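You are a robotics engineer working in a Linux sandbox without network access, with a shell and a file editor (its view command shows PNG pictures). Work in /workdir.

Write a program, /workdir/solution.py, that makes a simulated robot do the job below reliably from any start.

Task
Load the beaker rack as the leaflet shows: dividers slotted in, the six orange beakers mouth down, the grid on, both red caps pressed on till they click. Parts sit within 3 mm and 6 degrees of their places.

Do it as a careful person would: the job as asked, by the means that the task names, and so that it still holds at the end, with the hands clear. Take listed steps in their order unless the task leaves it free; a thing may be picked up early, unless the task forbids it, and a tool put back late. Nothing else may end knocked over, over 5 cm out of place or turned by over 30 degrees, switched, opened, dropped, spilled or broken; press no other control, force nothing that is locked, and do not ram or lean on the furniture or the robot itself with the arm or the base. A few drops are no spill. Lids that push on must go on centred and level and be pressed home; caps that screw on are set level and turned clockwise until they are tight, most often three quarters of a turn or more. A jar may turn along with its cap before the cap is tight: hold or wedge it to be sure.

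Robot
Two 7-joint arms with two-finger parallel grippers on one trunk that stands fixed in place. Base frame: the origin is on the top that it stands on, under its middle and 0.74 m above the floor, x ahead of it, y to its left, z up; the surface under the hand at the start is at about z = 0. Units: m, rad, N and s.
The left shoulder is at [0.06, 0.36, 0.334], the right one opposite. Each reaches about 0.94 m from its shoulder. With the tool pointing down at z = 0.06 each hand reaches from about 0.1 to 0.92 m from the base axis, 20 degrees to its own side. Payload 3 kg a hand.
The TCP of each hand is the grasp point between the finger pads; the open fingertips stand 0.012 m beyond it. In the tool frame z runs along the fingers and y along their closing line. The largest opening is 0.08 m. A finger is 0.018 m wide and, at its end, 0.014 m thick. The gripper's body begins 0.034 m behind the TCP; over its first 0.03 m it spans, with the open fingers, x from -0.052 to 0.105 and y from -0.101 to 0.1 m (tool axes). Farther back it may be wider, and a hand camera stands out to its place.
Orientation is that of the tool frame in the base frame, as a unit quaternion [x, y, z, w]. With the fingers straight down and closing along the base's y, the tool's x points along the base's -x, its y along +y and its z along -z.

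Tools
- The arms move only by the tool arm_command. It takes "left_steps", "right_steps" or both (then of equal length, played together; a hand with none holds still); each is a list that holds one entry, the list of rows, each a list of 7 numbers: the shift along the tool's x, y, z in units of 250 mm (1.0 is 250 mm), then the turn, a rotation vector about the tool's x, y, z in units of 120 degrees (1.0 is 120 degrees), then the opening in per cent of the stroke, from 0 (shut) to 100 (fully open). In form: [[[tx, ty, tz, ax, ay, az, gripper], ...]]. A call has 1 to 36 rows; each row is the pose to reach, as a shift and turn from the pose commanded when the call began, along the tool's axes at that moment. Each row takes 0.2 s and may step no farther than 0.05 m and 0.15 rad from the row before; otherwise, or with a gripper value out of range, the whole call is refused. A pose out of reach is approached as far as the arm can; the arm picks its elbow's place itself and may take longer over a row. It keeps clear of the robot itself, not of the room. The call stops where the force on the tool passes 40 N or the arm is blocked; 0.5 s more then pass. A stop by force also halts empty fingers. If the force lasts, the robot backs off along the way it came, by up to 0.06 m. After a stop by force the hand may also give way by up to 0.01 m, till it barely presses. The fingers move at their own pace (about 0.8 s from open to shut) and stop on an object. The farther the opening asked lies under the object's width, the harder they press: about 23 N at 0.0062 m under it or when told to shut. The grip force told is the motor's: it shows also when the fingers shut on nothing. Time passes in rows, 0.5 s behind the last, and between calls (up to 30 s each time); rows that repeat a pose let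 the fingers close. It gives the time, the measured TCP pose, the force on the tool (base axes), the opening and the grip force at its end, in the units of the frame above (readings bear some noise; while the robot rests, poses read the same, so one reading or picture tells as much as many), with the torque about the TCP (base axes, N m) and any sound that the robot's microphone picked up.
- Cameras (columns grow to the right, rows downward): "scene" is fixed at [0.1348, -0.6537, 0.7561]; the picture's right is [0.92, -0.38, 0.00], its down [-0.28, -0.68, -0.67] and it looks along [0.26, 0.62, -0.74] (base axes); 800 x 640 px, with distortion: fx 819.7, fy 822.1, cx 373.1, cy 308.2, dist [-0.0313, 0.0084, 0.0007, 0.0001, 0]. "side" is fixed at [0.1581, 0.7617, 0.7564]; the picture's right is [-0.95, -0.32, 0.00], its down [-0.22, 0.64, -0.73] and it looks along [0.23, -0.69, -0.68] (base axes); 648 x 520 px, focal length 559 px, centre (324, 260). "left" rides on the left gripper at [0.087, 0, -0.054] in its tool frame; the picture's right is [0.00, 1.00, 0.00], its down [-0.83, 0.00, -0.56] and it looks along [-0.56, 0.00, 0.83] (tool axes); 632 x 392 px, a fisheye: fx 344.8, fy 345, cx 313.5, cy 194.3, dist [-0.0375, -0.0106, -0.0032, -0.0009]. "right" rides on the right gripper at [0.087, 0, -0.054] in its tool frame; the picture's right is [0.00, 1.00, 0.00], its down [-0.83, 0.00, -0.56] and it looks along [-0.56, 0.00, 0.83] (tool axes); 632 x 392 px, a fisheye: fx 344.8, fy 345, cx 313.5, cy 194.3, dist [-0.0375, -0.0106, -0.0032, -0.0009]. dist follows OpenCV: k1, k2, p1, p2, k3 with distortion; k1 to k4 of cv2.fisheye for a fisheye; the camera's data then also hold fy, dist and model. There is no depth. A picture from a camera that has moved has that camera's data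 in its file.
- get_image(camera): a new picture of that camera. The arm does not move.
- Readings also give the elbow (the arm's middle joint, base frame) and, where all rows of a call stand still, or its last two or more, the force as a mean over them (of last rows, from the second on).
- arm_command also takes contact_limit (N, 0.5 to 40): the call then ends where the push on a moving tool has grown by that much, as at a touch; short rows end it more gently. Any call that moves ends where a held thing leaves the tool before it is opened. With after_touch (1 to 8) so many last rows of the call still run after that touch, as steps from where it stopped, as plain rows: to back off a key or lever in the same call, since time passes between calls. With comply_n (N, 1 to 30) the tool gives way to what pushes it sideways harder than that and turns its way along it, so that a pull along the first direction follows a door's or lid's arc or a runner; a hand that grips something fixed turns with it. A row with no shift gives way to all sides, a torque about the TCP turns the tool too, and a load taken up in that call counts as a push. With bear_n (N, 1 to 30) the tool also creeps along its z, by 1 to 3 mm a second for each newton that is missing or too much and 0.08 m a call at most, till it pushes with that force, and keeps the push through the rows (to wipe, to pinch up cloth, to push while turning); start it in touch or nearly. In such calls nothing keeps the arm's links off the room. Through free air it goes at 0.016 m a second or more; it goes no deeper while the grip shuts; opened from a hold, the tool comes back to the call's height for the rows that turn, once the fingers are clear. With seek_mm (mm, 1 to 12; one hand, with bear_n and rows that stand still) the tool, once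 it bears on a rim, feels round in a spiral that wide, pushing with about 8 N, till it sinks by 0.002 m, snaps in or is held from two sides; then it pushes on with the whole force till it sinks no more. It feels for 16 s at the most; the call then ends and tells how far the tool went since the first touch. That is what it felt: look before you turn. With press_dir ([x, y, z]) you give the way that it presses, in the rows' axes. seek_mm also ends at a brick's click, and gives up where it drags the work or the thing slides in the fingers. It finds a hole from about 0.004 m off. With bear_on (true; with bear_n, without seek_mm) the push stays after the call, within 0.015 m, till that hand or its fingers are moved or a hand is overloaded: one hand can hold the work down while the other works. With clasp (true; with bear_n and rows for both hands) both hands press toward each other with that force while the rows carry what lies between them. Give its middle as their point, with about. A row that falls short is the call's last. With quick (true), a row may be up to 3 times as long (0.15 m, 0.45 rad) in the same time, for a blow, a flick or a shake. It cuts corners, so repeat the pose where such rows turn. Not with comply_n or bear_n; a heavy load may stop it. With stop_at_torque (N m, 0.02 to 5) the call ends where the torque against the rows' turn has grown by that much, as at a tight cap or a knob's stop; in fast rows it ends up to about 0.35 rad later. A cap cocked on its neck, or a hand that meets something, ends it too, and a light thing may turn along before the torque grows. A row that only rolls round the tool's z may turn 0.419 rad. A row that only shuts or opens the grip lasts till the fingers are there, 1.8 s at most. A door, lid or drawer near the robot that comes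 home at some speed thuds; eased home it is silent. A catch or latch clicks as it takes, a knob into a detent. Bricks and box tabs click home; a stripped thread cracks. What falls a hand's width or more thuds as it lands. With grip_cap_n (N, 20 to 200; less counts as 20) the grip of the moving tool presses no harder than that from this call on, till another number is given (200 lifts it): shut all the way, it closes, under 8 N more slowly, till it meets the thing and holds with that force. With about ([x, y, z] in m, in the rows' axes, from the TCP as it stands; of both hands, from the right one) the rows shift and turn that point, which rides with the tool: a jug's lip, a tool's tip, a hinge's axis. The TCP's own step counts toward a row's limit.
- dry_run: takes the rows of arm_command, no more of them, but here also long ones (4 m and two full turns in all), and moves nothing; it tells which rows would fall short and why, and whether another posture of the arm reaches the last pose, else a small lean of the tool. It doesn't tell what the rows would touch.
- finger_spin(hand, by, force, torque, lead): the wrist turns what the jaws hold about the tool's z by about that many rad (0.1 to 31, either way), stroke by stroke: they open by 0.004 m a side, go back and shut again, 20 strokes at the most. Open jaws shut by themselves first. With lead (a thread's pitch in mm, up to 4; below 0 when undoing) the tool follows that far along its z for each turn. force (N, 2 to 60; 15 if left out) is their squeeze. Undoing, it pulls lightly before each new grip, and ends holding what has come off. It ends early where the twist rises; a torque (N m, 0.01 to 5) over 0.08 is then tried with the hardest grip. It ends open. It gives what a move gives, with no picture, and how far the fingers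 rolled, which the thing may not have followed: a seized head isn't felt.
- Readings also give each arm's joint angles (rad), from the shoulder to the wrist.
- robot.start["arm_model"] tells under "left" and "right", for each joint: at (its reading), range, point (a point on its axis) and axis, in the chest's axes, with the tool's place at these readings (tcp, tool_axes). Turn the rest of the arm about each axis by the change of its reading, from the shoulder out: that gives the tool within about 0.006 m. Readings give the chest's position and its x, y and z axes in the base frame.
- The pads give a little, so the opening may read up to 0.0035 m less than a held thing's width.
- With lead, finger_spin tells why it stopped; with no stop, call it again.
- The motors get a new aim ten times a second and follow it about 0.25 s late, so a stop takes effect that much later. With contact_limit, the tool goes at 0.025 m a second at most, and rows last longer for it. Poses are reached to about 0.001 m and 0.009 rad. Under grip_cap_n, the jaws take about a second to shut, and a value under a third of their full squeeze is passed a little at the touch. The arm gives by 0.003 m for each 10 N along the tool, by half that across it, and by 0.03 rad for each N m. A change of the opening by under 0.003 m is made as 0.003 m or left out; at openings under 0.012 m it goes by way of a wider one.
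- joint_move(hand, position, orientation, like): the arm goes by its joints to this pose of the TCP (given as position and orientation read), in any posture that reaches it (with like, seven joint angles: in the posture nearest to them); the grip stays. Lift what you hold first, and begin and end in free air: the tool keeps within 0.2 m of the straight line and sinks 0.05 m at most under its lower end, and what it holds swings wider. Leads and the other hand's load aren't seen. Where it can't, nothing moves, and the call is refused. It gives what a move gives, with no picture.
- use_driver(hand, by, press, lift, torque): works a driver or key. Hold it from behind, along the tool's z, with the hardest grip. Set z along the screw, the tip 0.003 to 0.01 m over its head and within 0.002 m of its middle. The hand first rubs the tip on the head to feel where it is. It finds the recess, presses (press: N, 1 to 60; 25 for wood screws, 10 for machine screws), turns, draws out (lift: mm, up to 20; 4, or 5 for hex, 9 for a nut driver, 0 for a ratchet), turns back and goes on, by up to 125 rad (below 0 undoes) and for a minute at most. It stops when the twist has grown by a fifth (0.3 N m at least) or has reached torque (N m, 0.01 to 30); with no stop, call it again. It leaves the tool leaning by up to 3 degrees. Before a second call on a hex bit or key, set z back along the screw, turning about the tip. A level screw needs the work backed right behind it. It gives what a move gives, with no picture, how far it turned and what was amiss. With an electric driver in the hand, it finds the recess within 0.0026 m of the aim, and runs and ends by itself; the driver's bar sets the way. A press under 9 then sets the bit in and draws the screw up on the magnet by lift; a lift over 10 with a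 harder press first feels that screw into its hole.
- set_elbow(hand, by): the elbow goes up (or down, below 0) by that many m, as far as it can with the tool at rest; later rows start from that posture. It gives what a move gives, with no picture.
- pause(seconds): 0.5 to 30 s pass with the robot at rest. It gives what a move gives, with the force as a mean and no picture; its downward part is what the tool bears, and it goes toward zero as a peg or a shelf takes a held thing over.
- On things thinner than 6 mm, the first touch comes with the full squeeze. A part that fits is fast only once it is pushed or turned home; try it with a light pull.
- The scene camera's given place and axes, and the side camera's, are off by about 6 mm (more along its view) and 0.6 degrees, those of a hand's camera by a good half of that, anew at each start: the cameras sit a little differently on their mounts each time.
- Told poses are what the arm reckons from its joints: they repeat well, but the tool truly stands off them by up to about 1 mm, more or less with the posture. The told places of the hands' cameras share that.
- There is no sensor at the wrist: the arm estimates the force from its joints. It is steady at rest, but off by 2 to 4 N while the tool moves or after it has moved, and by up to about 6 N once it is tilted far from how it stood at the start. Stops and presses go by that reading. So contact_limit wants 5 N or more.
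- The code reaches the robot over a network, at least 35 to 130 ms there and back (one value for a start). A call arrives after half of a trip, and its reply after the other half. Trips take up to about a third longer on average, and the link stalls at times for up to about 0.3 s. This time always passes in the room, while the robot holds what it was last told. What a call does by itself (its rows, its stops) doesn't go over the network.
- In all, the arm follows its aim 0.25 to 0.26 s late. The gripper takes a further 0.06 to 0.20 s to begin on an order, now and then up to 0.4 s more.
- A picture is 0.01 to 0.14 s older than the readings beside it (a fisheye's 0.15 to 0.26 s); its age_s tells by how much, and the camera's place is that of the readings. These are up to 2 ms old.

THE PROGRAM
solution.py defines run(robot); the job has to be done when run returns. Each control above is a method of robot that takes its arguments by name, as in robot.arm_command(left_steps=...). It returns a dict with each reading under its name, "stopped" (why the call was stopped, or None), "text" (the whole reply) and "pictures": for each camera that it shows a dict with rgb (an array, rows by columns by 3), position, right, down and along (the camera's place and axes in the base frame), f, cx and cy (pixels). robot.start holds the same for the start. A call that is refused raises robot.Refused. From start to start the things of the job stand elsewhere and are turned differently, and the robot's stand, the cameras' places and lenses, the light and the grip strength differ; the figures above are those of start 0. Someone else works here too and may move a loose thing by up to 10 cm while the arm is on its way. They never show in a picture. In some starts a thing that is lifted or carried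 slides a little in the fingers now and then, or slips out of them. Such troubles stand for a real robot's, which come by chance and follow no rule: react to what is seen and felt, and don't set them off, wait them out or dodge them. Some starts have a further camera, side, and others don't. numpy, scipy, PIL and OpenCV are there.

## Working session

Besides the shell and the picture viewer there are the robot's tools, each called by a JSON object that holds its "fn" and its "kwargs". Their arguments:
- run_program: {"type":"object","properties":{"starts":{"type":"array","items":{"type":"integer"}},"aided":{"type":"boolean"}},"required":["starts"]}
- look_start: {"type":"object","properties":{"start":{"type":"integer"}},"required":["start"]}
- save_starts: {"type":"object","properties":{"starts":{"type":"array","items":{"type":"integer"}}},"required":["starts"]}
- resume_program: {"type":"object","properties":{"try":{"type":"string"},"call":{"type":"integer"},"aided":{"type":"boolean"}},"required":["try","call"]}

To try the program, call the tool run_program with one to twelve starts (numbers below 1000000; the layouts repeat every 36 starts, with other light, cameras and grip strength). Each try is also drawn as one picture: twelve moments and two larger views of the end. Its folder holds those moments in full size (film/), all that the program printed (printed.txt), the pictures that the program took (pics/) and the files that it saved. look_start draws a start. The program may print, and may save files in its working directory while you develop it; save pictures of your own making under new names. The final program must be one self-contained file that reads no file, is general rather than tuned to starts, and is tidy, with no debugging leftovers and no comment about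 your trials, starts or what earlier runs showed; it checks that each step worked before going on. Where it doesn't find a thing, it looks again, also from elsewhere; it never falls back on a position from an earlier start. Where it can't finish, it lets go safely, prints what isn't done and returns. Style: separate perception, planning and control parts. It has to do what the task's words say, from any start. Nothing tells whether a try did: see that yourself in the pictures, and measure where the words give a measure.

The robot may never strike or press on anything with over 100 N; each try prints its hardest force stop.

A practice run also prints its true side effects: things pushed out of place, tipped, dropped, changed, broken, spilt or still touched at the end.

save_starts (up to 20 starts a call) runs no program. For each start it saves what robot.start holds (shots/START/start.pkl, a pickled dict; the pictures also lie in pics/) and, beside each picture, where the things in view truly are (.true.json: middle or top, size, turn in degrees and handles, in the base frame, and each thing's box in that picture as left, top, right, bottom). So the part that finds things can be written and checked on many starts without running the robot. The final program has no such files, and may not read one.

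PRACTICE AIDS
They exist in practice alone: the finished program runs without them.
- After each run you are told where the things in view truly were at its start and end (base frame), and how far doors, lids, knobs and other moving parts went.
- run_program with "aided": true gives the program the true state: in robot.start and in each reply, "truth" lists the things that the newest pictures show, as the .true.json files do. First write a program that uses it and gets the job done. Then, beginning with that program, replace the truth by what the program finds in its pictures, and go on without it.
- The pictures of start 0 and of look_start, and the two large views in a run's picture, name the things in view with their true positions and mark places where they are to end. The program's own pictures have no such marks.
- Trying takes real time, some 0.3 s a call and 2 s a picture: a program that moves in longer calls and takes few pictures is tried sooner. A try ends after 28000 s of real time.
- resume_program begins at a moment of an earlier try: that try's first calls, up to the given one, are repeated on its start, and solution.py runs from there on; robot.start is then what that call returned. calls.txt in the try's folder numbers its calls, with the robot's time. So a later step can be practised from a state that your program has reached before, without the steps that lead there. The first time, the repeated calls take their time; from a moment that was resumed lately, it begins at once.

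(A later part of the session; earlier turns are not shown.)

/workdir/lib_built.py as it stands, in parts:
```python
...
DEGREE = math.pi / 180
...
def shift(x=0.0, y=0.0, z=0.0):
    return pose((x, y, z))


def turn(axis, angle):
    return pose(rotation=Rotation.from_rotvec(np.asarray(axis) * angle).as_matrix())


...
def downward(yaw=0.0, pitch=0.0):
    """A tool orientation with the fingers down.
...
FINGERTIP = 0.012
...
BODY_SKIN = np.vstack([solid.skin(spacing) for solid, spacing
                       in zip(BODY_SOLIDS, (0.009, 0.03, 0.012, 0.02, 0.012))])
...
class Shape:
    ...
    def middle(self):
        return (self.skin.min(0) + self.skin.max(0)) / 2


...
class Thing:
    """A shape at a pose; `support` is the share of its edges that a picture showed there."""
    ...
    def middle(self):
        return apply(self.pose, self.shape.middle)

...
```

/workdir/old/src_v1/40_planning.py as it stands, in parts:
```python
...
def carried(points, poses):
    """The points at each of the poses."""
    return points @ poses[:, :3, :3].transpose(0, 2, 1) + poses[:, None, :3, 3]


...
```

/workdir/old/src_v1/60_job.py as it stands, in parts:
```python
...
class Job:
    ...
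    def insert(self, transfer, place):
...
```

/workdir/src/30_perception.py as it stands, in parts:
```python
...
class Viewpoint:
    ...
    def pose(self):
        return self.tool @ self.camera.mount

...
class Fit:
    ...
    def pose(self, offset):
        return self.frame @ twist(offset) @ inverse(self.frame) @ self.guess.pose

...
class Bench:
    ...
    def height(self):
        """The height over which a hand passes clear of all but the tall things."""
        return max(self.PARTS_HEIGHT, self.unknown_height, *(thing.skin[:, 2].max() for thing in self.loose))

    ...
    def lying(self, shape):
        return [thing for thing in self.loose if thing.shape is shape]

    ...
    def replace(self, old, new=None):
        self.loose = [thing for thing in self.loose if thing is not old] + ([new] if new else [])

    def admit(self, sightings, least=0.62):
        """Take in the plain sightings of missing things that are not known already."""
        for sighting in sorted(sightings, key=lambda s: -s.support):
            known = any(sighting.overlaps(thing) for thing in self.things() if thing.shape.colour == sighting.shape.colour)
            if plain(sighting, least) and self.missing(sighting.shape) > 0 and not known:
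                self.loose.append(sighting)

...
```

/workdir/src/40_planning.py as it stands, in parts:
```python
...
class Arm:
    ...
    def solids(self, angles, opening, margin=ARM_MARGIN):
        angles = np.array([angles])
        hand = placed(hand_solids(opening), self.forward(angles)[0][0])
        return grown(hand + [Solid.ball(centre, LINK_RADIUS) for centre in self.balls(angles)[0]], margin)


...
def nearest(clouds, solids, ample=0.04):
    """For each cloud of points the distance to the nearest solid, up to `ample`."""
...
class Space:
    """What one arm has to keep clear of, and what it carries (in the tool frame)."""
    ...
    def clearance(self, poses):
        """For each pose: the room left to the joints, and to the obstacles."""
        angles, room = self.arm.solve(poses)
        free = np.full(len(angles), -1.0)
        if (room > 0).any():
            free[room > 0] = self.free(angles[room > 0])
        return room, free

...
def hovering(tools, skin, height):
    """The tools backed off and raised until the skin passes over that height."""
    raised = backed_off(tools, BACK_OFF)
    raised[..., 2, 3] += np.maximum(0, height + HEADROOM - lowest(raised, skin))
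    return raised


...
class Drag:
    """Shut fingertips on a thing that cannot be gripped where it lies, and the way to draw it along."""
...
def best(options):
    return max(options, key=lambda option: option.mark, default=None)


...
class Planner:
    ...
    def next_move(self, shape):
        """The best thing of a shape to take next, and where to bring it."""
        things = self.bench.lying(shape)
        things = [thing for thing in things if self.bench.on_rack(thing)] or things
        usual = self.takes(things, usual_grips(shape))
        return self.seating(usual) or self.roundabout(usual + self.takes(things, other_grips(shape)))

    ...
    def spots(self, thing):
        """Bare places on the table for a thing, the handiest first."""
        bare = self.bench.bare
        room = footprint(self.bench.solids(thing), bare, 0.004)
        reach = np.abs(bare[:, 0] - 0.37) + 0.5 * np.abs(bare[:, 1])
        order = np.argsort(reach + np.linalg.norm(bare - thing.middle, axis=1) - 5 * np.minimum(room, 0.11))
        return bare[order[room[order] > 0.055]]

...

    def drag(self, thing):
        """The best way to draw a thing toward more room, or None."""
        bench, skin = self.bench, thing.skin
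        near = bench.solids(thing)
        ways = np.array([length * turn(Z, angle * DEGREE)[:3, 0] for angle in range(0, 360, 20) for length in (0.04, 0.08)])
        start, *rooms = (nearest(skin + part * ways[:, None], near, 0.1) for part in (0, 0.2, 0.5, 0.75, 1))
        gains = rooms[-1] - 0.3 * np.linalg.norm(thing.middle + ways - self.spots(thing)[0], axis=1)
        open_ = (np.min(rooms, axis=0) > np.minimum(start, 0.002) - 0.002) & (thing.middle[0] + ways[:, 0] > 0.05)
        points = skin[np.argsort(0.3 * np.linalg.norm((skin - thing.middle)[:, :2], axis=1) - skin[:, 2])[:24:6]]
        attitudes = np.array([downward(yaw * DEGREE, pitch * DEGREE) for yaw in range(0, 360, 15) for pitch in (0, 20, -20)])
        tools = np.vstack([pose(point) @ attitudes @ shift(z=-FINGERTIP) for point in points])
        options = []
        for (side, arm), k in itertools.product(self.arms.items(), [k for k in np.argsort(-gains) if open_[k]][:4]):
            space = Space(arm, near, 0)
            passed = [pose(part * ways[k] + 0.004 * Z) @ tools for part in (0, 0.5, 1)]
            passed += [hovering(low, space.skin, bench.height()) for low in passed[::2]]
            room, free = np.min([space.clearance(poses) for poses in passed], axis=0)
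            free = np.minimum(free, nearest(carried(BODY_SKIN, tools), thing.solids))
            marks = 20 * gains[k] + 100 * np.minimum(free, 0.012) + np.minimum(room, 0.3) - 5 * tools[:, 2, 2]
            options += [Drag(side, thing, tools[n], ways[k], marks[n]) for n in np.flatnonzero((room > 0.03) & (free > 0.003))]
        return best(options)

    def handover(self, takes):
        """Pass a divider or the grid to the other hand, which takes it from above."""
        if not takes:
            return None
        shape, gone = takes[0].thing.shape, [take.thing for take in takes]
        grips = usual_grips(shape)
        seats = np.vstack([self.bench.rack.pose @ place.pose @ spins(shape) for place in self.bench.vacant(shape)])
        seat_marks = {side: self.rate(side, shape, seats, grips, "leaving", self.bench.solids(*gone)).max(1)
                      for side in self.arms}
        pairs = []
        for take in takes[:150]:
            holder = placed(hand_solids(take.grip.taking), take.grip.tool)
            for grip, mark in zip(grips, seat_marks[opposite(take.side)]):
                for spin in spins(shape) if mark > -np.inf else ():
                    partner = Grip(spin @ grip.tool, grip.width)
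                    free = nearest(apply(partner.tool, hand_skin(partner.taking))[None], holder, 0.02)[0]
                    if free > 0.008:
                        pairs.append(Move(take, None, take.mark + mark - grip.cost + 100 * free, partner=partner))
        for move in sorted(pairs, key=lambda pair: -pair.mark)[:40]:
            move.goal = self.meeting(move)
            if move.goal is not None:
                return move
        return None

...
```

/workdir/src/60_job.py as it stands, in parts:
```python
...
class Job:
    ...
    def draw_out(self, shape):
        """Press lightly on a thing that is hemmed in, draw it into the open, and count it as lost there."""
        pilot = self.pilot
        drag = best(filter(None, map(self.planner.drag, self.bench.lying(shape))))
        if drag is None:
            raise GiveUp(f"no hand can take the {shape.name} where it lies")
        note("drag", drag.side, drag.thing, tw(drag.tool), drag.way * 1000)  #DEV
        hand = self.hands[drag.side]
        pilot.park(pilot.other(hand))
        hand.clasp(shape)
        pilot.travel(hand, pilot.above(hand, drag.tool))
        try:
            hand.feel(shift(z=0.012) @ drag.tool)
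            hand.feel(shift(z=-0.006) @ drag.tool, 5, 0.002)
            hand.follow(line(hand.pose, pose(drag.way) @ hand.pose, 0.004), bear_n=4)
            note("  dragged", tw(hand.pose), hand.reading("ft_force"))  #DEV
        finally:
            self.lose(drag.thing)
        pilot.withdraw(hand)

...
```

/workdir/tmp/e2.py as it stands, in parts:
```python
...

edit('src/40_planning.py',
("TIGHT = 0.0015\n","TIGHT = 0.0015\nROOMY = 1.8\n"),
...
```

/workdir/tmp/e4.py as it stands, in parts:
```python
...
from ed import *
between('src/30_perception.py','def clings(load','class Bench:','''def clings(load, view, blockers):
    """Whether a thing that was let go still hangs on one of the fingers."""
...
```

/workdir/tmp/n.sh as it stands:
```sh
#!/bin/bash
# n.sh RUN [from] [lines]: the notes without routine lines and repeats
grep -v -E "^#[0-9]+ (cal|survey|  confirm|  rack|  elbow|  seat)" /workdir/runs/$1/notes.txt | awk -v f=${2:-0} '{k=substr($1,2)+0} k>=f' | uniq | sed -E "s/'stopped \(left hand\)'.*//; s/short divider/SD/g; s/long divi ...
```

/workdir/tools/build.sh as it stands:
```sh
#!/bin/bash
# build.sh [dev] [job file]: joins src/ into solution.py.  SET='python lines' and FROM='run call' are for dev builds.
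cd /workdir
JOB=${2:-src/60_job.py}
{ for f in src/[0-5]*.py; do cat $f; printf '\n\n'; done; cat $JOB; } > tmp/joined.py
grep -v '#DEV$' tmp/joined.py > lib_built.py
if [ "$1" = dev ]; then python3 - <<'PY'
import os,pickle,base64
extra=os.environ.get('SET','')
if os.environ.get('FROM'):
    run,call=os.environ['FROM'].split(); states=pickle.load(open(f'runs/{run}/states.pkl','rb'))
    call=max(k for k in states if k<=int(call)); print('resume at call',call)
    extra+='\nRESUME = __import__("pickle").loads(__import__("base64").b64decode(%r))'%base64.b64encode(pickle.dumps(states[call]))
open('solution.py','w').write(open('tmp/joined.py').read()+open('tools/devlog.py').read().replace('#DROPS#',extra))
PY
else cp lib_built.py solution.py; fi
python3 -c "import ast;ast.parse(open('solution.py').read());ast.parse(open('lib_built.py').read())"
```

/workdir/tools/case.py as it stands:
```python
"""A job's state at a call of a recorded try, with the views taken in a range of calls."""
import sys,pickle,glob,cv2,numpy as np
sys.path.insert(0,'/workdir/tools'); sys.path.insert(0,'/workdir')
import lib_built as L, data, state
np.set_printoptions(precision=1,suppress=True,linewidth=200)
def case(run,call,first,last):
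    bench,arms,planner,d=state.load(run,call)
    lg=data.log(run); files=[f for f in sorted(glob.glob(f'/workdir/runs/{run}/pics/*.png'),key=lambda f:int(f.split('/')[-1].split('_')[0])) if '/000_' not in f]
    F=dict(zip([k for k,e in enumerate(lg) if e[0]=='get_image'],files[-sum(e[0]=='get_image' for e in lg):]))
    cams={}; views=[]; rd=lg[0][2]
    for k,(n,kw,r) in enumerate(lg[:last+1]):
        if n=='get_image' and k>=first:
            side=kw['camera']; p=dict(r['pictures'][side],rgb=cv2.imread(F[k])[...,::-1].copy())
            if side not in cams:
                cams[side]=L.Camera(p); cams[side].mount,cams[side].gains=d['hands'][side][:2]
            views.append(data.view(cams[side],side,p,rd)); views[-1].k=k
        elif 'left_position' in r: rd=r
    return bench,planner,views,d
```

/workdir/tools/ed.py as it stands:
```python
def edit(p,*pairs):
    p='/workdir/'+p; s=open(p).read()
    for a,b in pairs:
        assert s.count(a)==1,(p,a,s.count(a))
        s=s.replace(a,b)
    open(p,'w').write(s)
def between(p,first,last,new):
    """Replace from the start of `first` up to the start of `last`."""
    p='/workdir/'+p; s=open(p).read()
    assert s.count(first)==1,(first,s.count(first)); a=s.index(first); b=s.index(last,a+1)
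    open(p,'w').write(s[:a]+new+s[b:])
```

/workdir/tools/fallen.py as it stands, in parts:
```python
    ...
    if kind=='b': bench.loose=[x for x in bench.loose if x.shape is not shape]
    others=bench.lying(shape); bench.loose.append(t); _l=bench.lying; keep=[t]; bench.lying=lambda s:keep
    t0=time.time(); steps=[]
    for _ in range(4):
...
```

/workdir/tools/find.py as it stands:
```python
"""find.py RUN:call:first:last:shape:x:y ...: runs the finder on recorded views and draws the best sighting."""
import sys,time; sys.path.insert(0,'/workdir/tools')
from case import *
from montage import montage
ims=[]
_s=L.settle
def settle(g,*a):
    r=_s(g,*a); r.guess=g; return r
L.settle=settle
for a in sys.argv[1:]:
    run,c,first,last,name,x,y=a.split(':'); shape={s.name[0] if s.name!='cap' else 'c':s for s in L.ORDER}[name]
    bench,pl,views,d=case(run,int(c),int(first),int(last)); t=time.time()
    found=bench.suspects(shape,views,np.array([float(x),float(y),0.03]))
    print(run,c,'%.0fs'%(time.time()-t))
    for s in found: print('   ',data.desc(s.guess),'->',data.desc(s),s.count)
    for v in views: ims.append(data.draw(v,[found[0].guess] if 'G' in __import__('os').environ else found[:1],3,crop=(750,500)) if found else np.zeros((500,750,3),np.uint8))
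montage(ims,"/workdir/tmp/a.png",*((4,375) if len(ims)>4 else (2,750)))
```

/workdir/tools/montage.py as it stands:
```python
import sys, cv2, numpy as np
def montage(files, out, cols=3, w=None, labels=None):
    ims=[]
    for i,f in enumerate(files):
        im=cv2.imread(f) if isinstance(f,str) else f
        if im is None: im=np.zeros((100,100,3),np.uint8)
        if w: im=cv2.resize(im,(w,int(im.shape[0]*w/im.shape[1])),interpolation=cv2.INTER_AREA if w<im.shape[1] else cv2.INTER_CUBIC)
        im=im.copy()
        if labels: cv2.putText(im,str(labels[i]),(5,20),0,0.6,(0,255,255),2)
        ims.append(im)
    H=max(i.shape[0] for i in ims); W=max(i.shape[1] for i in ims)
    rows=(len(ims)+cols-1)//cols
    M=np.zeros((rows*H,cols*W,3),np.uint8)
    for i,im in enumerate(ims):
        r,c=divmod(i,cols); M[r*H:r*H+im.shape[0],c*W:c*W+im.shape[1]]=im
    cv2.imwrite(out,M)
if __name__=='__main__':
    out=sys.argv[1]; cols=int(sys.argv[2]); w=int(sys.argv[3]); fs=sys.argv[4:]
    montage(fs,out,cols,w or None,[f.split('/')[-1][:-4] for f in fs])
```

```bash
cd /workdir; cat tmp/f[cgbls].txt | cut -c5-190
```

```text
start4 over beaker(0.1635 -0.3217 0.0800 yaw 135.5 lean 180.0 s 0.00) room 3 [None] 1s
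str_('over'): '14/15', np.str_('up'): '12/12', np.str_('lying'): '13/13'}
start5 lying cap(0.2622 0.1951 0.0100 yaw -4.3 lean 90.0 s 0.00) room 4 ['drag [-61.3  51.4   0. ]', 'drag [-30.6 -25.7   0. ]', 'drag [20.  34.6  0. ]', 'drag [-20.  -34.6   0. ]'] 7s
start32 lying cap(0.0087 -0.1994 0.0100 yaw -124.3 lean 90.0 s 0.00) room 52 [None] 2s
start27 lying cap(0.3587 0.0662 0.0100 yaw -156.9 lean 90.0 s 0.00) room 32 ['drag [80.  0.  0.]', 'relay 0.45 0.07 24', 'place'] 10s
start5 up cap(0.1993 0.1515 0.0000 yaw -152.3 lean 0.0 s 0.00) room 21 ['drag [ 6.9 39.4  0. ]', 'drag [-30.6  25.7   0. ]', 'place'] 8s
str_('over'): '16/16', np.str_('up'): '16/16', np.str_('lying'): '16/18'}
start4 over grid(0.4477 -0.0305 0.0280 yaw -142.0 lean 180.0 s 0.00) room 12 ['drag [-20.   34.6   0. ]', 'drag [  6.9 -39.4   0. ]', 'partner'] 10s
start32 tilt grid(0.3855 -0.3040 0.0272 yaw -98.7 lean 150.0 s 0.00) room 23 ['drag [61.3 51.4  0. ]', 'partner'] 4s
start27 over grid(0.3737 -0.1177 0.0280 yaw 99.1 lean 180.0 s 0.00) room 9 ['drag [75.2 27.4  0. ]', 'partner'] 7s
start32 tilt grid(0.4168 -0.3227 0.0272 yaw -4.1 lean 150.0 s 0.00) room 3 ['drag [ -6.9 -39.4   0. ]', 'drag [-40.  -69.3   0. ]', 'drag [-20.  -34.6   0. ]', 'drag [-20.  -34.6   0. ]'
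start30 tilt grid(0.1945 -0.0275 0.0272 yaw 91.0 lean 150.0 s 0.00) room 1 ['drag [-40.  -69.3   0. ]', 'drag [-6.9 39.4  0. ]', 'drag [ -6.9 -39.4   0. ]', 'drag [ 6.9 39.4  0. ]'] 5s
start4 tilt grid(0.4654 -0.0853 0.0272 yaw -100.0 lean 150.0 s 0.00) room 50 ['drag [-20.  -34.6   0. ]', 'partner'] 4s
start4 tilt grid(0.4026 -0.1395 0.0272 yaw 51.6 lean 150.0 s 0.00) room 3 ['drag [37.6 13.7  0. ]', 'partner'] 4s
start16 over grid(0.4400 -0.0616 0.0280 yaw -140.5 lean 180.0 s 0.00) room 11 ['drag [ 6.9 39.4  0. ]', 'drag [-6.9 39.4  0. ]', 'drag [  6.9 -39.4   0. ]', 'drag [-6.9 39.4  0. ]'] 15s
start34 over grid(0.4198 -0.1572 0.0280 yaw 70.3 lean 180.0 s 0.00) room 7 ['drag [30.6 25.7  0. ]', 'drag [ -6.9 -39.4   0. ]', 'drag [  6.9 -39.4   0. ]', 'drag [ -6.9 -39.4   0. ]'] 1
start16 tilt grid(0.4391 -0.2585 0.0272 yaw 9.9 lean 150.0 s 0.00) room 1 ['drag [-61.3 -51.4   0. ]', 'drag [-20.  -34.6   0. ]', 'drag [ -6.9 -39.4   0. ]', 'drag [  6.9 -39.4   0. ]']
start5 over grid(0.4885 0.0345 0.0280 yaw -78.9 lean 180.0 s 0.00) room 5 ['drag [-40.  -69.3   0. ]', 'partner'] 3s
start30 tilt grid(0.4605 -0.1056 0.0272 yaw 94.2 lean 150.0 s 0.00) room 33 ['drag [ 6.9 39.4  0. ]', 'drag [-6.9 39.4  0. ]', 'drag [ 6.9 39.4  0. ]', 'drag [  6.9 -39.4   0. ]'] 7s
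start27 over grid(0.4488 0.0311 0.0280 yaw -53.4 lean 180.0 s 0.00) room 26 ['drag [  6.9 -39.4   0. ]', 'partner'] 6s
start27 tilt grid(0.4430 -0.0269 0.0272 yaw 11.2 lean 150.0 s 0.00) room 3 ['drag [-20.  -34.6   0. ]', 'drag [ -6.9 -39.4   0. ]', 'partner'] 3s
str_('tilt'): '12/16', np.str_('up'): '21/21', np.str_('over'): '11/13'}
start9 flat long divider(0.1695 0.0752 0.0020 yaw -137.5 lean 90.0 s 0.00) room 23 ['drag [-6.9 39.4  0. ]', 'drag [-20.   34.6   0. ]', 'partner'] 6s
start32 flat long divider(0.1185 -0.0532 0.0020 yaw 27.5 lean 90.0 s 0.00) room 5 ['drag [20.  34.6  0. ]', 'drag [20.  34.6  0. ]', 'drag [-20.  -34.6   0. ]', 'drag [20.  34.6  0. ]'] 
start5 flat long divider(0.1541 0.1864 0.0020 yaw 7.5 lean 90.0 s 0.00) room 10 ['drag [-30.6  25.7   0. ]', 'drag [20.  34.6  0. ]', 'drag [-20.  -34.6   0. ]', 'drag [20.  34.6  0. ]']
start9 flat long divider(0.1808 0.1240 0.0020 yaw -151.3 lean 90.0 s 0.00) room 7 ['drag [-37.6  13.7   0. ]', 'partner'] 4s
start13 flat long divider(0.0948 0.1560 0.0020 yaw 48.7 lean 90.0 s 0.00) room 27 ['drag [ 6.9 39.4  0. ]', 'drag [20.  34.6  0. ]', 'drag [ -6.9 -39.4   0. ]', 'drag [ 6.9 39.4  0. ]'] 
start13 flat long divider(0.1551 0.1497 0.0020 yaw 175.3 lean 90.0 s 0.00) room 17 ['drag [-40.   0.   0.]', 'drag [37.6 13.7  0. ]', 'drag [-37.6 -13.7   0. ]', 'drag [37.6 13.7  0. ]']
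str_('flat'): '36/40'}
start5 flat short divider(0.1339 0.2293 0.0020 yaw 63.2 lean 90.0 s 0.00) room 33 ['drag [30.6 25.7  0. ]', 'drag [-30.6 -25.7   0. ]', 'drag [30.6 25.7  0. ]', 'drag [-30.6 -25.7   0. ]
start34 flat short divider(0.0634 -0.1356 0.0020 yaw 158.0 lean 90.0 s 0.00) room 8 ['drag [61.3 51.4  0. ]', 'partner'] 5s
start27 flat short divider(0.4101 -0.0085 0.0020 yaw -92.7 lean 90.0 s 0.00) room 8 ['drag [ 6.9 39.4  0. ]', 'drag [-6.9 39.4  0. ]', 'partner'] 7s
start34 flat short divider(0.2925 -0.0562 0.0020 yaw -8.3 lean 90.0 s 0.00) room 1 ['drag [-75.2  27.4   0. ]', 'partner'] 6s
start5 flat short divider(0.1487 0.1962 0.0020 yaw 134.2 lean 90.0 s 0.00) room 29 ['drag [20.  34.6  0. ]', 'partner'] 3s
str_('flat'): '39/40'}
```

```bash
cd /workdir && export PYTHONPATH=$PYTHONPATH:/workdir OMP_NUM_THREADS=1 OPENBLAS_NUM_THREADS=1; cat > tmp/e.py <<'E'
import sys; sys.path.insert(0,'tools')
from ed import *
between('src/40_planning.py','    def drag(self, thing):','    def handover(self, takes):','''    def drag(self, thing):
        """The way to draw a thing to where it can be taken, or at least toward more room; None if there is none."""
        bench, skin, near = self.bench, thing.skin, self.bench.solids(thing)
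        ways = np.array([length * turn(Z, angle * DEGREE)[:3, 0] for angle in range(0, 360, 24) for length in (0.04, 0.08, 0.15)])
        start, *rooms = (nearest(skin + part * ways[:, None], near, 0.1) for part in np.linspace(0, 1, 7))
        astray = np.linalg.norm(thing.middle + ways[:, None] - bench.bare, axis=2).min(1) - thing.middle[2]
        gains = rooms[-1] - astray - 0.3 * np.linalg.norm(thing.middle + ways - self.spots(thing)[0], axis=1)
        open_ = (np.min(rooms, axis=0) > np.minimum(start, 0.002) - 0.002) & (astray < 0.05)
        drags = filter(None, (self.fingertip(thing, ways[k]) for k in np.argsort(-gains) if open_[k]))
        first = None
        for drag in itertools.islice(drags, 14):
            first = first or drag
            with bench.supposing(thing, Thing(thing.shape, pose(drag.way) @ thing.pose)):
                if self.next_move(thing.shape):
                    return drag
        return first

    def fingertip(self, thing, way):
        """The best hand and pose to draw a thing along that way, or None."""
        skin, near = thing.skin, self.bench.solids(thing)
        points = skin[np.argsort(0.3 * np.linalg.norm((skin - thing.middle)[:, :2], axis=1) - skin[:, 2])[:24:8]]
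        attitudes = np.array([downward(yaw * DEGREE, pitch * DEGREE) for yaw in range(0, 360, 15) for pitch in (0, 20, -20)])
        tools = np.vstack([pose(point) @ attitudes @ shift(z=-FINGERTIP) for point in points])
        options = []
        for side, arm in self.arms.items():
            space = Space(arm, near, 0)
            passed = [pose(part * way + 0.004 * Z) @ tools for part in (0, 1, 0.33, 0.67)]
            passed += [hovering(low, space.skin, self.bench.height()) for low in passed[:2]]
            room, free = np.min([space.clearance(poses) for poses in passed], axis=0)
            free = np.minimum(free, nearest(carried(BODY_SKIN, tools), thing.solids))
            marks = 100 * np.minimum(free, 0.012) + np.minimum(room, 0.3) - 5 * tools[:, 2, 2]
            options += [Drag(side, thing, tools[k], way, marks[k]) for k in np.flatnonzero((room > 0.03) & (free > 0.003))]
        return best(options)

''')
edit('src/30_perception.py',('''    def admit(self, sightings, least=0.62):''','''    @contextlib.contextmanager
    def supposing(self, old, new):
        self.replace(old, new)
        yield
        self.replace(new, old)

    def admit(self, sightings, least=0.62):'''))
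edit('src/60_job.py',("drag = best(filter(None, map(self.planner.drag, self.bench.lying(shape))))","drag = next(filter(None, map(self.planner.drag, self.bench.lying(shape))), None)"))
edit('tools/fallen.py',("    others=bench.lying(shape); bench.loose.append(t); _l=bench.lying; keep=[t]; bench.lying=lambda s:keep\n","    others=bench.lying(shape); bench.loose.append(t); keep=[t]; bench.lying=lambda s:[x for x in bench.loose if x.shape is s and x not in others]\n"))
E
python3 tmp/e.py; tools/build.sh;  SET='DROPS={"grid":1,"cap":1,"most":2}; KINDS=["grid","cap"]; SETBACKS_PER_KIND=6; TOUR=TOUR[:0]' tools/build.sh dev; (timeout 550 python3 tools/fallen.py g 40 > tmp/fg.txt 2>&1 &  timeout 550 python3 tools/fallen.py l 40 > tmp/fl.txt 2>&1; wait); cat tmp/f[gl].txt | cut -c5-190 | sed 's/ s 0.00//; s/  */ /g'
```

```text
start4 over grid(0.4477 -0.0305 0.0280 yaw -142.0 lean 180.0) room 12 ['drag [ -4.2 -39.8 0. ]', 'partner'] 11s
start32 tilt grid(0.3855 -0.3040 0.0272 yaw -98.7 lean 150.0) room 23 ['drag [53.5 59.5 0. ]', 'partner'] 6s
start27 over grid(0.3737 -0.1177 0.0280 yaw 99.1 lean 180.0) room 9 ['drag [73.1 32.5 0. ]', 'partner'] 9s
start32 tilt grid(0.4168 -0.3227 0.0272 yaw -4.1 lean 150.0) room 3 ['drag [ 24.7 -76.1 0. ]', 'partner'] 8s
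start30 tilt grid(0.1945 -0.0275 0.0272 yaw 91.0 lean 150.0) room 1 ['drag [-32.4 23.5 0. ]', 'partner'] 4s
start4 tilt grid(0.4654 -0.0853 0.0272 yaw -100.0 lean 150.0) room 50 ['drag [-20. -34.6 0. ]', 'partner'] 5s
start4 tilt grid(0.4026 -0.1395 0.0272 yaw 51.6 lean 150.0) room 3 ['drag [40. 0. 0.]', 'partner'] 6s
start16 over grid(0.4400 -0.0616 0.0280 yaw -140.5 lean 180.0) room 11 ['drag [ 12.4 -38. 0. ]', 'partner'] 11s
start34 over grid(0.4198 -0.1572 0.0280 yaw 70.3 lean 180.0) room 7 ['drag [40. 0. 0.]', 'partner'] 18s
start16 tilt grid(0.4391 -0.2585 0.0272 yaw 9.9 lean 150.0) room 1 ['drag [ -15.7 -149.2 0. ]', 'partner'] 3s
start5 over grid(0.4885 0.0345 0.0280 yaw -78.9 lean 180.0) room 5 ['drag [-40. -69.3 0. ]', 'partner'] 4s
start30 tilt grid(0.4605 -0.1056 0.0272 yaw 94.2 lean 150.0) room 33 ['drag [-4.2 39.8 0. ]', 'partner'] 2s
start27 over grid(0.4488 0.0311 0.0280 yaw -53.4 lean 180.0) room 26 ['drag [ -15.7 -149.2 0. ]', 'partner'] 18s
str_('tilt'): '12/12', np.str_('up'): '16/16', np.str_('over'): '12/12'}
start9 flat long divider(0.1695 0.0752 0.0020 yaw -137.5 lean 90.0) room 23 ['drag [-20. 34.6 0. ]', 'partner'] 4s
start32 flat long divider(0.1185 -0.0532 0.0020 yaw 27.5 lean 90.0) room 5 [None] 5s
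start5 flat long divider(0.1541 0.1864 0.0020 yaw 7.5 lean 90.0) room 10 ['drag [-20. 34.6 0. ]', 'drag [-39.1 -8.3 0. ]', 'drag [36.5 16.3 0. ]', 'drag [-39.1 -8.3 0. 
start9 flat long divider(0.1808 0.1240 0.0020 yaw -151.3 lean 90.0) room 7 ['drag [-32.4 23.5 0. ]', 'partner'] 4s
start13 flat long divider(0.0948 0.1560 0.0020 yaw 48.7 lean 90.0) room 27 ['drag [-20. 34.6 0. ]', 'partner'] 7s
start13 flat long divider(0.1551 0.1497 0.0020 yaw 175.3 lean 90.0) room 17 ['drag [-4.2 39.8 0. ]', 'partner'] 9s
str_('flat'): '38/40'}
```

{"fn": "run_program", "kwargs": {"starts": [2,8,10,15,17,19,20,21], "aided": true}}

```text
start 2: the program ran to its end; ended at 746 s after 346 calls; force stops 0; side effects: none; picture: runs/030_start2/film.png
truly, at the start (base frame, m): 
truly, at the end (base frame, m): 
Not done: 1 x long divider not in place; 2 x short divider not in place; 6 x beaker not in place

start 8: the program ran to its end; ended at 920 s after 425 calls; force stops 0; side effects: none; picture: runs/030_start8/film.png
truly, at the start (base frame, m): small blue beaker rack middle [0.204, -0.011, 0.057], turned 162.0 degrees; long divider middle [0.335, 0.178, 0.036], turned 0.0 degrees; short divider middle [0.335, 0.23, 0.036], turned 0.0 degrees; short divider middle [0.335, 0.282, 0.036], turned 0.0 degrees; orange beaker middle [0.142, -0.18, 0.04], turned -29.0 degrees; orange beaker middle [0.195, -0.284, 0.04], turned -14.0 degrees; orange beaker middle [0.342, -0.223, 0.04], turned -8.0 degrees; orange beaker middle [0.347, -0.319, 0.04], turned -26.0 degrees; orange beaker middle [0.471, -0.203, 0.04], turned -18.0 degrees; orange beaker middle [0.439, -0.357, 0.04], turned 34.0 degrees; hold-down grid middle [0.478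, -0.005, 0.014], turned -93.0 degrees; red locking cap middle [0.276, 0.134, 0.01], turned -97.0 degrees; red locking cap middle [0.199, 0.212, 0.01], turned -42.0 degrees; beaker rack leaflet middle [0.662, 0.025, 0.133], turned -90.0 degrees
truly, at the end (base frame, m): small blue beaker rack middle [0.206, -0.011, 0.057], turned 160.0 degrees; long divider middle [0.335, 0.178, 0.036], turned 0.0 degrees; short divider middle [0.335, 0.23, 0.036], turned 0.0 degrees; short divider middle [0.335, 0.282, 0.036], turned 0.0 degrees; orange beaker middle [0.142, -0.18, 0.04], turned -29.0 degrees; orange beaker middle [0.195, -0.284, 0.04], turned -14.0 degrees; orange beaker middle [0.342, -0.223, 0.04], turned -8.0 degrees; orange beaker middle [0.347, -0.319, 0.04], turned -26.0 degrees; orange beaker middle [0.471, -0.203, 0.04], turned -18.0 degrees; orange beaker middle [0.439, -0.357, 0.04], turned 34.0 degrees; hold-down grid middle [0.205, -0.012, 0.105], turned -20.0 degrees; red locking cap middle [0.099, 0.028, 0.104], turned -47.0 degrees; red locking cap middle [0.311, -0.051, 0.109], turned 87.0 degrees; spacer sleeve middle [0.315, 0.545, 0.015], turned 0.0 degrees; black thumb nut middle [0.373, 0.545, 0.009], turned 0.0 degrees; knurled brass nozzle middle [0.431, 0.545, 0.02], turned 0.0 degrees
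Not done: 1 x long divider not in place; 2 x short divider not in place; 6 x beaker not in place

start 10: the program ran to its end; ended at 1094 s after 514 calls; force stops 0; side effects: none; picture: runs/030_start10/film.png
truly, at the start (base frame, m): 
truly, at the end (base frame, m): 
Not done: 1 x long divider not in place; 2 x short divider not in place; 6 x beaker not in place

start 15: the program ran to its end; ended at 1097 s after 513 calls; force stops 0; side effects: none; picture: runs/030_start15/film.png
truly, at the start (base frame, m): small blue beaker rack middle [0.272, 0.008, 0.057], turned 124.0 degrees; long divider middle [0.335, 0.228, 0.036], turned 0.0 degrees; short divider middle [0.335, 0.28, 0.036], turned 0.0 degrees; short divider middle [0.335, 0.332, 0.036], turned 0.0 degrees; orange beaker middle [0.209, -0.186, 0.04], turned -14.0 degrees; orange beaker middle [0.2, -0.293, 0.04], turned -29.0 degrees; orange beaker middle [0.32, -0.181, 0.04], turned -7.0 degrees; orange beaker middle [0.314, -0.312, 0.04], turned -12.0 degrees; orange beaker middle [0.416, -0.181, 0.04], turned 10.0 degrees; orange beaker middle [0.402, -0.268, 0.04], turned 32.0 degrees; hold-down grid middle [0.474, 0.053, 0.014], turned -91.0 degrees; red locking cap middle [0.608, 0.294, 0.01], turned 132.0 degrees; red locking cap middle [0.49, 0.25, 0.01], turned -56.0 degrees; beaker rack leaflet middle [0.636, -0.014, 0.133], turned -89.0 degrees; knurled brass nozzle middle [0.479, 0.595, 0.02], turned 0.0 degrees
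truly, at the end (base frame, m): small blue beaker rack middle [0.273, 0.008, 0.057], turned 124.0 degrees; long divider middle [0.335, 0.228, 0.036], turned 0.0 degrees; short divider middle [0.335, 0.28, 0.036], turned 0.0 degrees; short divider middle [0.335, 0.332, 0.036], turned 0.0 degrees; orange beaker middle [0.209, -0.186, 0.04], turned -14.0 degrees; orange beaker middle [0.2, -0.293, 0.04], turned -29.0 degrees; orange beaker middle [0.32, -0.181, 0.04], turned -7.0 degrees; orange beaker middle [0.314, -0.312, 0.04], turned -12.0 degrees; orange beaker middle [0.416, -0.181, 0.04], turned 10.0 degrees; orange beaker middle [0.402, -0.268, 0.04], turned 32.0 degrees; hold-down grid middle [0.273, 0.008, 0.105], turned 124.0 degrees; red locking cap middle [0.211, 0.102, 0.107], turned 65.0 degrees; red locking cap middle [0.336, -0.086, 0.107], turned -101.0 degrees; spacer sleeve middle [0.315, 0.595, 0.015], turned 0.0 degrees; black thumb nut middle [0.373, 0.595, 0.009], turned 0.0 degrees; knurled brass nozzle middle [0.431, 0.595, 0.02], turned 0.0 degrees
Not done: 1 x long divider not in place; 2 x short divider not in place; 6 x beaker not in place

start 17: the program ran to its end; ended at 387 s after 158 calls; force stops 0; side effects: none; picture: runs/030_start17/film.png
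truly, at the start (base frame, m): 
truly, at the end (base frame, m): 
Stopped: a grid is nowhere to be seen.
Not done: 1 x long divider not in place; 2 x short divider not in place; 6 x beaker not in place; 1 x grid not in place; 2 x cap not in place

start 19: the program ran to its end; ended at 1439 s after 632 calls; force stops 0; side effects: none; picture: runs/030_start19/film.png
truly, at the start (base frame, m): 
truly, at the end (base frame, m): 
Not done: 1 x long divider not in place; 2 x short divider not in place; 6 x beaker not in place

start 20: the program ran to its end; ended at 1192 s after 527 calls; force stops 0; side effects: none; picture: runs/030_start20/film.png
truly, at the start (base frame, m): 
truly, at the end (base frame, m): 
Not done: 1 x long divider not in place; 2 x short divider not in place; 6 x beaker not in place

start 21: the program ran to its end; ended at 858 s after 365 calls; force stops 0; side effects: none; picture: runs/030_start21/film.png
truly, at the start (base frame, m): 
truly, at the end (base frame, m): 
Stopped: the right hand has no clear way.
Not done: 1 x long divider not in place; 2 x short divider not in place; 6 x beaker not in place; 1 x cap not in place
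```

```bash
cd /workdir && cat > tmp/m.sh <<'E'
#!/bin/bash
# m.sh RUN [from] [lines]: only the main events
W=${W:-135} /workdir/tmp/n.sh $1 ${2:-0} 2000 | grep -v -E " (load|move|inserted|gripped|mark|clings) |'heard': 'thud'|'stopped': 'row|search" | head -${3:-40}
E
chmod +x tmp/m.sh; for s in 17 21; do echo "== $s"; tmp/m.sh 030_start$s 60 45; done; for s in 2 8 10 15 19 20; do echo "== $s"; grep -E "SETBACK|drag|handover|set down" runs/030_start$s/notes.txt | cut -c1-90 | grep -v "is lost"; grep -c "is lost" runs/030_start$s/notes.txt; grep -c FORCED runs/030_start$s/notes.txt; done
```

```text
== 17
#67 pick left grid(0.4661 0.0250 -0.0001 y92.5 l0.0 s1.00) moved [0.0 -0.0 0.4 -0.3 0.1 -0.1] grip [0.0 0.0 21.0 123.1 -123.1 8.6]
#75 FORCED DROP grid [466.4  25.7 112.6]
#75 SETBACK the grid is lost [466.4  25.7 112.6]
#91 suspect grid(0.4655 0.0262 -0.0004 y92.4 l0.1 s1.00) 1894
#101   close grid(0.4654 0.0261 -0.0003 y92.3 l0.1 s0.99) 3262
#101 suspect grid(0.4655 0.0262 -0.0004 y-87.6 l0.1 s1.00) 1894
#101 suspect grid(0.4668 0.0242 0.0355 y-84.1 l155.7 s0.30) 1936
#101 suspect grid(0.4638 0.0046 0.0075 y90.1 l4.0 s0.30) 1894
#108 pick left grid(0.4651 0.0262 -0.0003 y92.3 l0.1 s1.00) moved [0.1 0.3 0.1 -0.0 -0.0 -0.0] grip [0.0 0.0 21.0 123.1 -123.1 8.6]
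#117 FORCED DROP grid [354.    4.1 173.1]
#117 SETBACK the grid is lost [354.    4.1 173.1]
#132 suspect grid(0.4014 0.0029 0.0472 y124.6 l74.3 s0.54) 1679
#142   close grid(0.4012 0.0030 0.0469 y124.0 l74.1 s0.53) 2953
#142 suspect grid(0.4005 0.0026 0.0462 y-53.1 l73.8 s0.50) 1682
#156 suspect grid(0.4006 0.0031 0.0498 y-55.9 l73.8 s0.46) 1496
#156 suspect grid(0.4006 0.0031 0.0499 y-55.8 l73.8 s0.46) 1496
#156 suspect grid(0.4048 0.0055 0.0515 y124.0 l106.3 s0.42) 1518
#158 wall 627 cpu 165
== 21
#63 pick right grid(0.4758 -0.0697 0.0012 y90.1 l0.2 s0.99) moved [-0.7 -0.3 -0.4 -0.0 0.1 -0.1] grip [0.0 0.0 21.0 123.1 -123.1 8.6]
#71 FORCED DROP grid [475.9 -69.8 174.2]
#71 SETBACK the grid is lost [475.9 -69.8 174.2]
#86 suspect grid(0.4759 -0.0695 0.0012 y90.1 l0.4 s0.99) 1905
#96   close grid(0.4760 -0.0696 0.0013 y90.1 l0.2 s0.99) 3315
#96 suspect grid(0.4759 -0.0695 0.0012 y-89.9 l0.4 s0.99) 1905
#96 suspect grid(0.4759 -0.0695 0.0012 y90.1 l0.4 s0.99) 1905
#103 pick right grid(0.4759 -0.0697 0.0010 y90.1 l0.2 s1.00) moved [-0.1 0.1 -0.3 0.1 -0.0 0.0] grip [0.0 0.0 21.0 123.1 -123.1 8.6]
#127 measured 3 826 0.7 [-0.4 0.1 0.1 -0.2 0.5 0.1]
#152 pick left cap(0.4103 0.3649 -0.0005 y0.0 l0.1 s0.89) moved [0.3 0.2 -2.6 -0.1 -0.1 0.0] grip [0.0 0.0 22.1 -0.0 -172.0 -0.0]
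#160 FORCED DROP cap [410.9 365.5 175. ]
#160 SETBACK the cap is lost [410.9 365.5 175. ]
#175 suspect cap(0.4041 0.3770 0.0197 y110.3 l178.1 s1.00) 232
#185   close cap(0.4042 0.3768 0.0203 y11.4 l179.2 s0.95) 172
#195 pick right cap(0.4050 0.3774 0.0214 y11.0 l179.2 s1.00) moved [-0.9 0.5 -1.2 -0.3 -0.1 0.3] grip [-7.4 0.0 2.6 0.0 45.0 0.0]
#204 set down right cap(0.3763 0.3636 0.0107 y40.0 l92.0 s0.00) [380.1 366.8 21.3 -51.8 142.4 13.7]
#220 pick left cap(0.3727 0.3583 0.0100 y40.8 l92.0 s0.85) moved [0.9 -1.7 -6.2 -0.8 -0.0 -0.0] grip [10.1 0.0 12.7 -0.0 -105.0 -0.0]
#230 set down left cap(0.3881 0.3700 0.0000 y-0.0 l0.0 s0.00) [391.6 370.0 19.8 -0.0 -129.0 -0.0]
#244 pick left cap(0.3894 0.3682 -0.0006 y0.0 l0.2 s0.85) moved [1.3 -1.8 -0.6 -0.1 0.2 -0.0] grip [0.0 0.0 23.0 -0.0 -164.0 -0.0]
#253 FORCED DROP cap [364.1 120.6 175.4]
#253 SETBACK the cap is lost [364.1 120.6 175.4]
#268 suspect cap(0.2356 0.2813 0.0115 y7.6 l96.8 s0.83) 226
#280   close cap(0.2361 0.2821 0.0125 y9.2 l96.6 s0.91) 180
#280 drag right cap(0.2400 0.2310 0.0014 y-0.0 l0.1 s1.00) [240.0 231.0 33.4 -166.3 68.9 0.0] [100.4 111.5   0. ]
#286   dragged [340.9 343.0 32.8 166.5 -68.4 0.2] [-0.3, -2.1, 4.3]
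#303 suspect cap(0.3374 0.3398 0.0008 y79.6 l4.1 s0.99) 228
#313   close cap(0.3377 0.3391 0.0005 y39.7 l1.3 s0.97) 176
#323 pick left cap(0.3372 0.3385 -0.0001 y39.7 l1.5 s1.00) moved [-0.8 -0.1 -0.6 0.0 -0.2 -0.0] grip [0.0 0.0 23.9 -0.0 -148.0 -0.0]
#340 measured 2 18 1 [0.5 0.2 -1.5 -1.0 -1.1 -0.3]
#358 drag right cap(0.2361 0.2821 0.0125 y9.2 l96.6 s0.91) [217.5 282.8 28.5 -61.7 -148.9 -10.9] [100.4 111.5   0. ]
#361 SETBACK the right hand has no clear way
#361 drag right cap(0.2361 0.2821 0.0125 y9.2 l96.6 s0.91) [217.5 282.8 28.5 -61.7 -148.9 -10.9] [100.4 111.5   0. ]
#362 SETBACK the right hand has no clear way
#362 drag right cap(0.2361 0.2821 0.0125 y9.2 l96.6 s0.91) [217.5 282.8 28.5 -61.7 -148.9 -10.9] [100.4 111.5   0. ]
#363 SETBACK the right hand has no clear way
#363 drag right cap(0.2361 0.2821 0.0125 y9.2 l96.6 s0.91) [217.5 282.8 28.5 -61.7 -148.9 -10.9] [100.4 111.5   0. ]
#364 SETBACK the right hand has no clear way
#364 drag right cap(0.2361 0.2821 0.0125 y9.2 l96.6 s0.91) [217.5 282.8 28.5 -61.7 -148.9 -10.9] [100.4 111.5   0. ]
#365 SETBACK the right hand has no clear way
#365 wall 986 cpu 184
== 2
#210 set down right cap(0.4460 0.0055 0.0000 y-0.0 l0.0 s0.00) [444.0 9.0 19.6 124.2 -71.7
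3
2
== 8
#351 set down right cap(0.4403 -0.0044 0.0107 y40.0 l92.0 s0.00) [446.6 0.8 21.0 -57.4 157
#374 set down left cap(0.4500 0.0055 0.0000 y-0.0 l0.0 s0.00) [452.0 8.9 19.0 66.0 -114.3 
4
4
== 10
#73 SETBACK the fingers met something on their way to the grid [ 465.4 -121.5   40.4]
#355 SETBACK the cap does not go in [ 289.6 -213.7  133.2]
#373 SETBACK the cap does not go in [ 290.6 -214.6  132.4]
#397 SETBACK the cap does not go in [ 291.3 -215.6  132.9]
#399 set down left cap(0.4480 -0.0620 0.0000 y-0.0 l0.0 s0.00) [447.7 -62.6 22.9 -151.1 -7
#477 SETBACK the cap does not go in [156.7 -33.4 128.3]
5
4
== 15
#274 SETBACK the cap does not go in [209.5 101.5 132.3]
#294 SETBACK the cap does not go in [208.7 100.5 132.5]
#436 set down right cap(0.5086 0.3046 0.0107 y70.0 l92.0 s0.00) [510.2 309.0 21.8 -88.0 12
#460 set down left cap(0.5146 0.3171 0.0000 y-0.0 l0.0 s0.00) [517.3 320.3 19.7 55.6 -119.
5
3
== 19
#241 handover left [332.5 123.3 272.7 8.8 -67.2 13.2] [0.0 0.0 21.0 -127.3 127.3 0.0]
#287 SETBACK the grid does not go in [263.2   9.8 130.3]
#473 set down right cap(0.4887 -0.0650 0.0107 y-150.0 l92.0 s0.00) [482.4 -68.6 20.6 43.3 
#495 set down right cap(0.4786 -0.0662 0.0000 y-0.0 l0.0 s0.00) [477.2 -62.2 20.6 115.7 -8
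#531 SETBACK the cap does not go in [354.   75.3 131.6]
#557 SETBACK the cap does not go in [358.1  72.9 130.8]
#576 SETBACK the cap does not go in [353.8  75.9 131.7]
#580 set down right cap(0.4480 0.1220 0.0000 y-0.0 l0.0 s0.00) [446.0 123.7 17.4 -172.4 46
6
4
== 20
#322 set down left cap(0.5220 0.3220 0.0107 y180.0 l92.0 s0.00) [511.1 322.0 21.0 0.0 178.
#344 set down left cap(0.4835 0.3840 0.0000 y-0.0 l0.0 s0.00) [487.2 381.8 19.8 -33.6 -125
#385 SETBACK the cap does not go in [ 207.6 -128.5  130.6]
#433 set down left cap(0.5033 0.2950 0.0107 y-30.0 l92.0 s0.00) [505.6 293.7 18.3 152.7 -4
#455 set down left cap(0.5146 0.2931 0.0000 y-0.0 l0.0 s0.00) [517.1 296.1 20.2 55.4 -118.
#496 SETBACK the cap does not go in [342.6  53.2 130.5]
5
4
```

```bash
cd /workdir && export PYTHONPATH=$PYTHONPATH:/workdir OMP_NUM_THREADS=1 OPENBLAS_NUM_THREADS=1; W=140 tmp/n.sh 030_start10 325 22 | grep -v "heard\|stopped"; W=140 tmp/n.sh 030_start19 510 16 | grep -v "heard\|stopped"; python3 tools/find.py 030_start17:117:118:132:g:0.38:0.0
```

```text
#331 pick left cap(0.3846 0.0459 -0.0006 y76.9 l0.5 s0.87) moved [0.1 -0.3 -0.0 -0.2 -0.1 0.0] grip [0.0 0.0 23.6 -0.0 -156.0 -0.0]
#337 gripped 0.0187 34.9
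#351 measured 3 113 0.96 [0.7 0.2 0.2 2.3 -5.2 0.5]
#355 inserted left True [-0.3 -1.1 12.4 0.0 0.1 0.3] [1.5, 2.1, 2.7]
#355 SETBACK the cap does not go in [ 289.6 -213.7  133.2]
#369 measured 3 95 0.68 [-1.2 0.2 0.7 -0.1 3.0 -0.1]
#373 inserted left True [-0.0 -1.3 10.4 0.0 0.1 0.2] [0.6, -0.5, -0.1]
#373 SETBACK the cap does not go in [ 290.6 -214.6  132.4]
#393 measured 3 91 0.78 [1.0 -0.5 -1.4 -0.5 -0.1 -0.1]
#397 inserted left True [-1.2 -1.1 12.6 -0.2 0.3 0.2] [0.1, -1.2, 1.9]
#397 SETBACK the cap does not go in [ 291.3 -215.6  132.9]
#399 set down left cap(0.4480 -0.0620 0.0000 y-0.0 l0.0 s0.00) [447.7 -62.6 22.9 -151.1 -70.4 -36.3]
#403 move 5.02 place
#411 pick left cap(0.4484 -0.0622 -0.0012 y-0.0 l0.1 s0.97) moved [0.4 -0.2 -1.2 -0.1 -0.0 0.0] grip [0.0 0.0 21.0 0.0 180.0 0.0]
#417 gripped 0.0191 35.2
#431 measured 3 113 0.89 [-3.0 0.6 -0.2 2.4 9.2 -0.0]
#435 inserted left True [-0.6 -1.7 4.1 0.0 0.2 -0.1] [2.0, -1.8, 1.7]
#514 gripped 0.0188 33.9
#527 measured 3 97 0.97 [-2.3 -1.8 -2.4 0.4 6.1 0.2]
#531 inserted right True [0.1 0.3 17.9 -0.2 -0.1 -0.1] [1.1, -1.1, 2.9]
#531 SETBACK the cap does not go in [354.   75.3 131.6]
#549 measured 3 92 0.89 [-0.8 0.3 -0.0 -1.7 -1.9 0.0]
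#557 inserted right True [0.4 -0.8 17.1 0.2 -0.2 0.3] [1.2, -0.7, 1.1]
#557 SETBACK the cap does not go in [358.1  72.9 130.8]
#571 measured 3 88 0.92 [5.7 2.0 -0.3 -1.4 -8.7 0.0]
#576 inserted right True [0.8 -0.3 18.7 -0.1 -0.0 0.1] [1.4, -1.8, 1.9]
#576 SETBACK the cap does not go in [353.8  75.9 131.7]
#580 set down right cap(0.4480 0.1220 0.0000 y-0.0 l0.0 s0.00) [446.0 123.7 17.4 -172.4 46.1 -8.0]
#584 move 5.16 place
030_start17 117 35s
    grid(0.4062 0.0058 0.0503 yaw 124.0 lean 105.6 s 0.50) -> grid(0.4014 0.0029 0.0472 yaw -55.3 lean 74.3 s 0.54) 1679
    grid(0.3986 0.0049 0.0447 yaw -54.8 lean 71.6 s 0.54) -> grid(0.4019 0.0033 0.0495 yaw -56.5 lean 75.1 s 0.51) 1684
```

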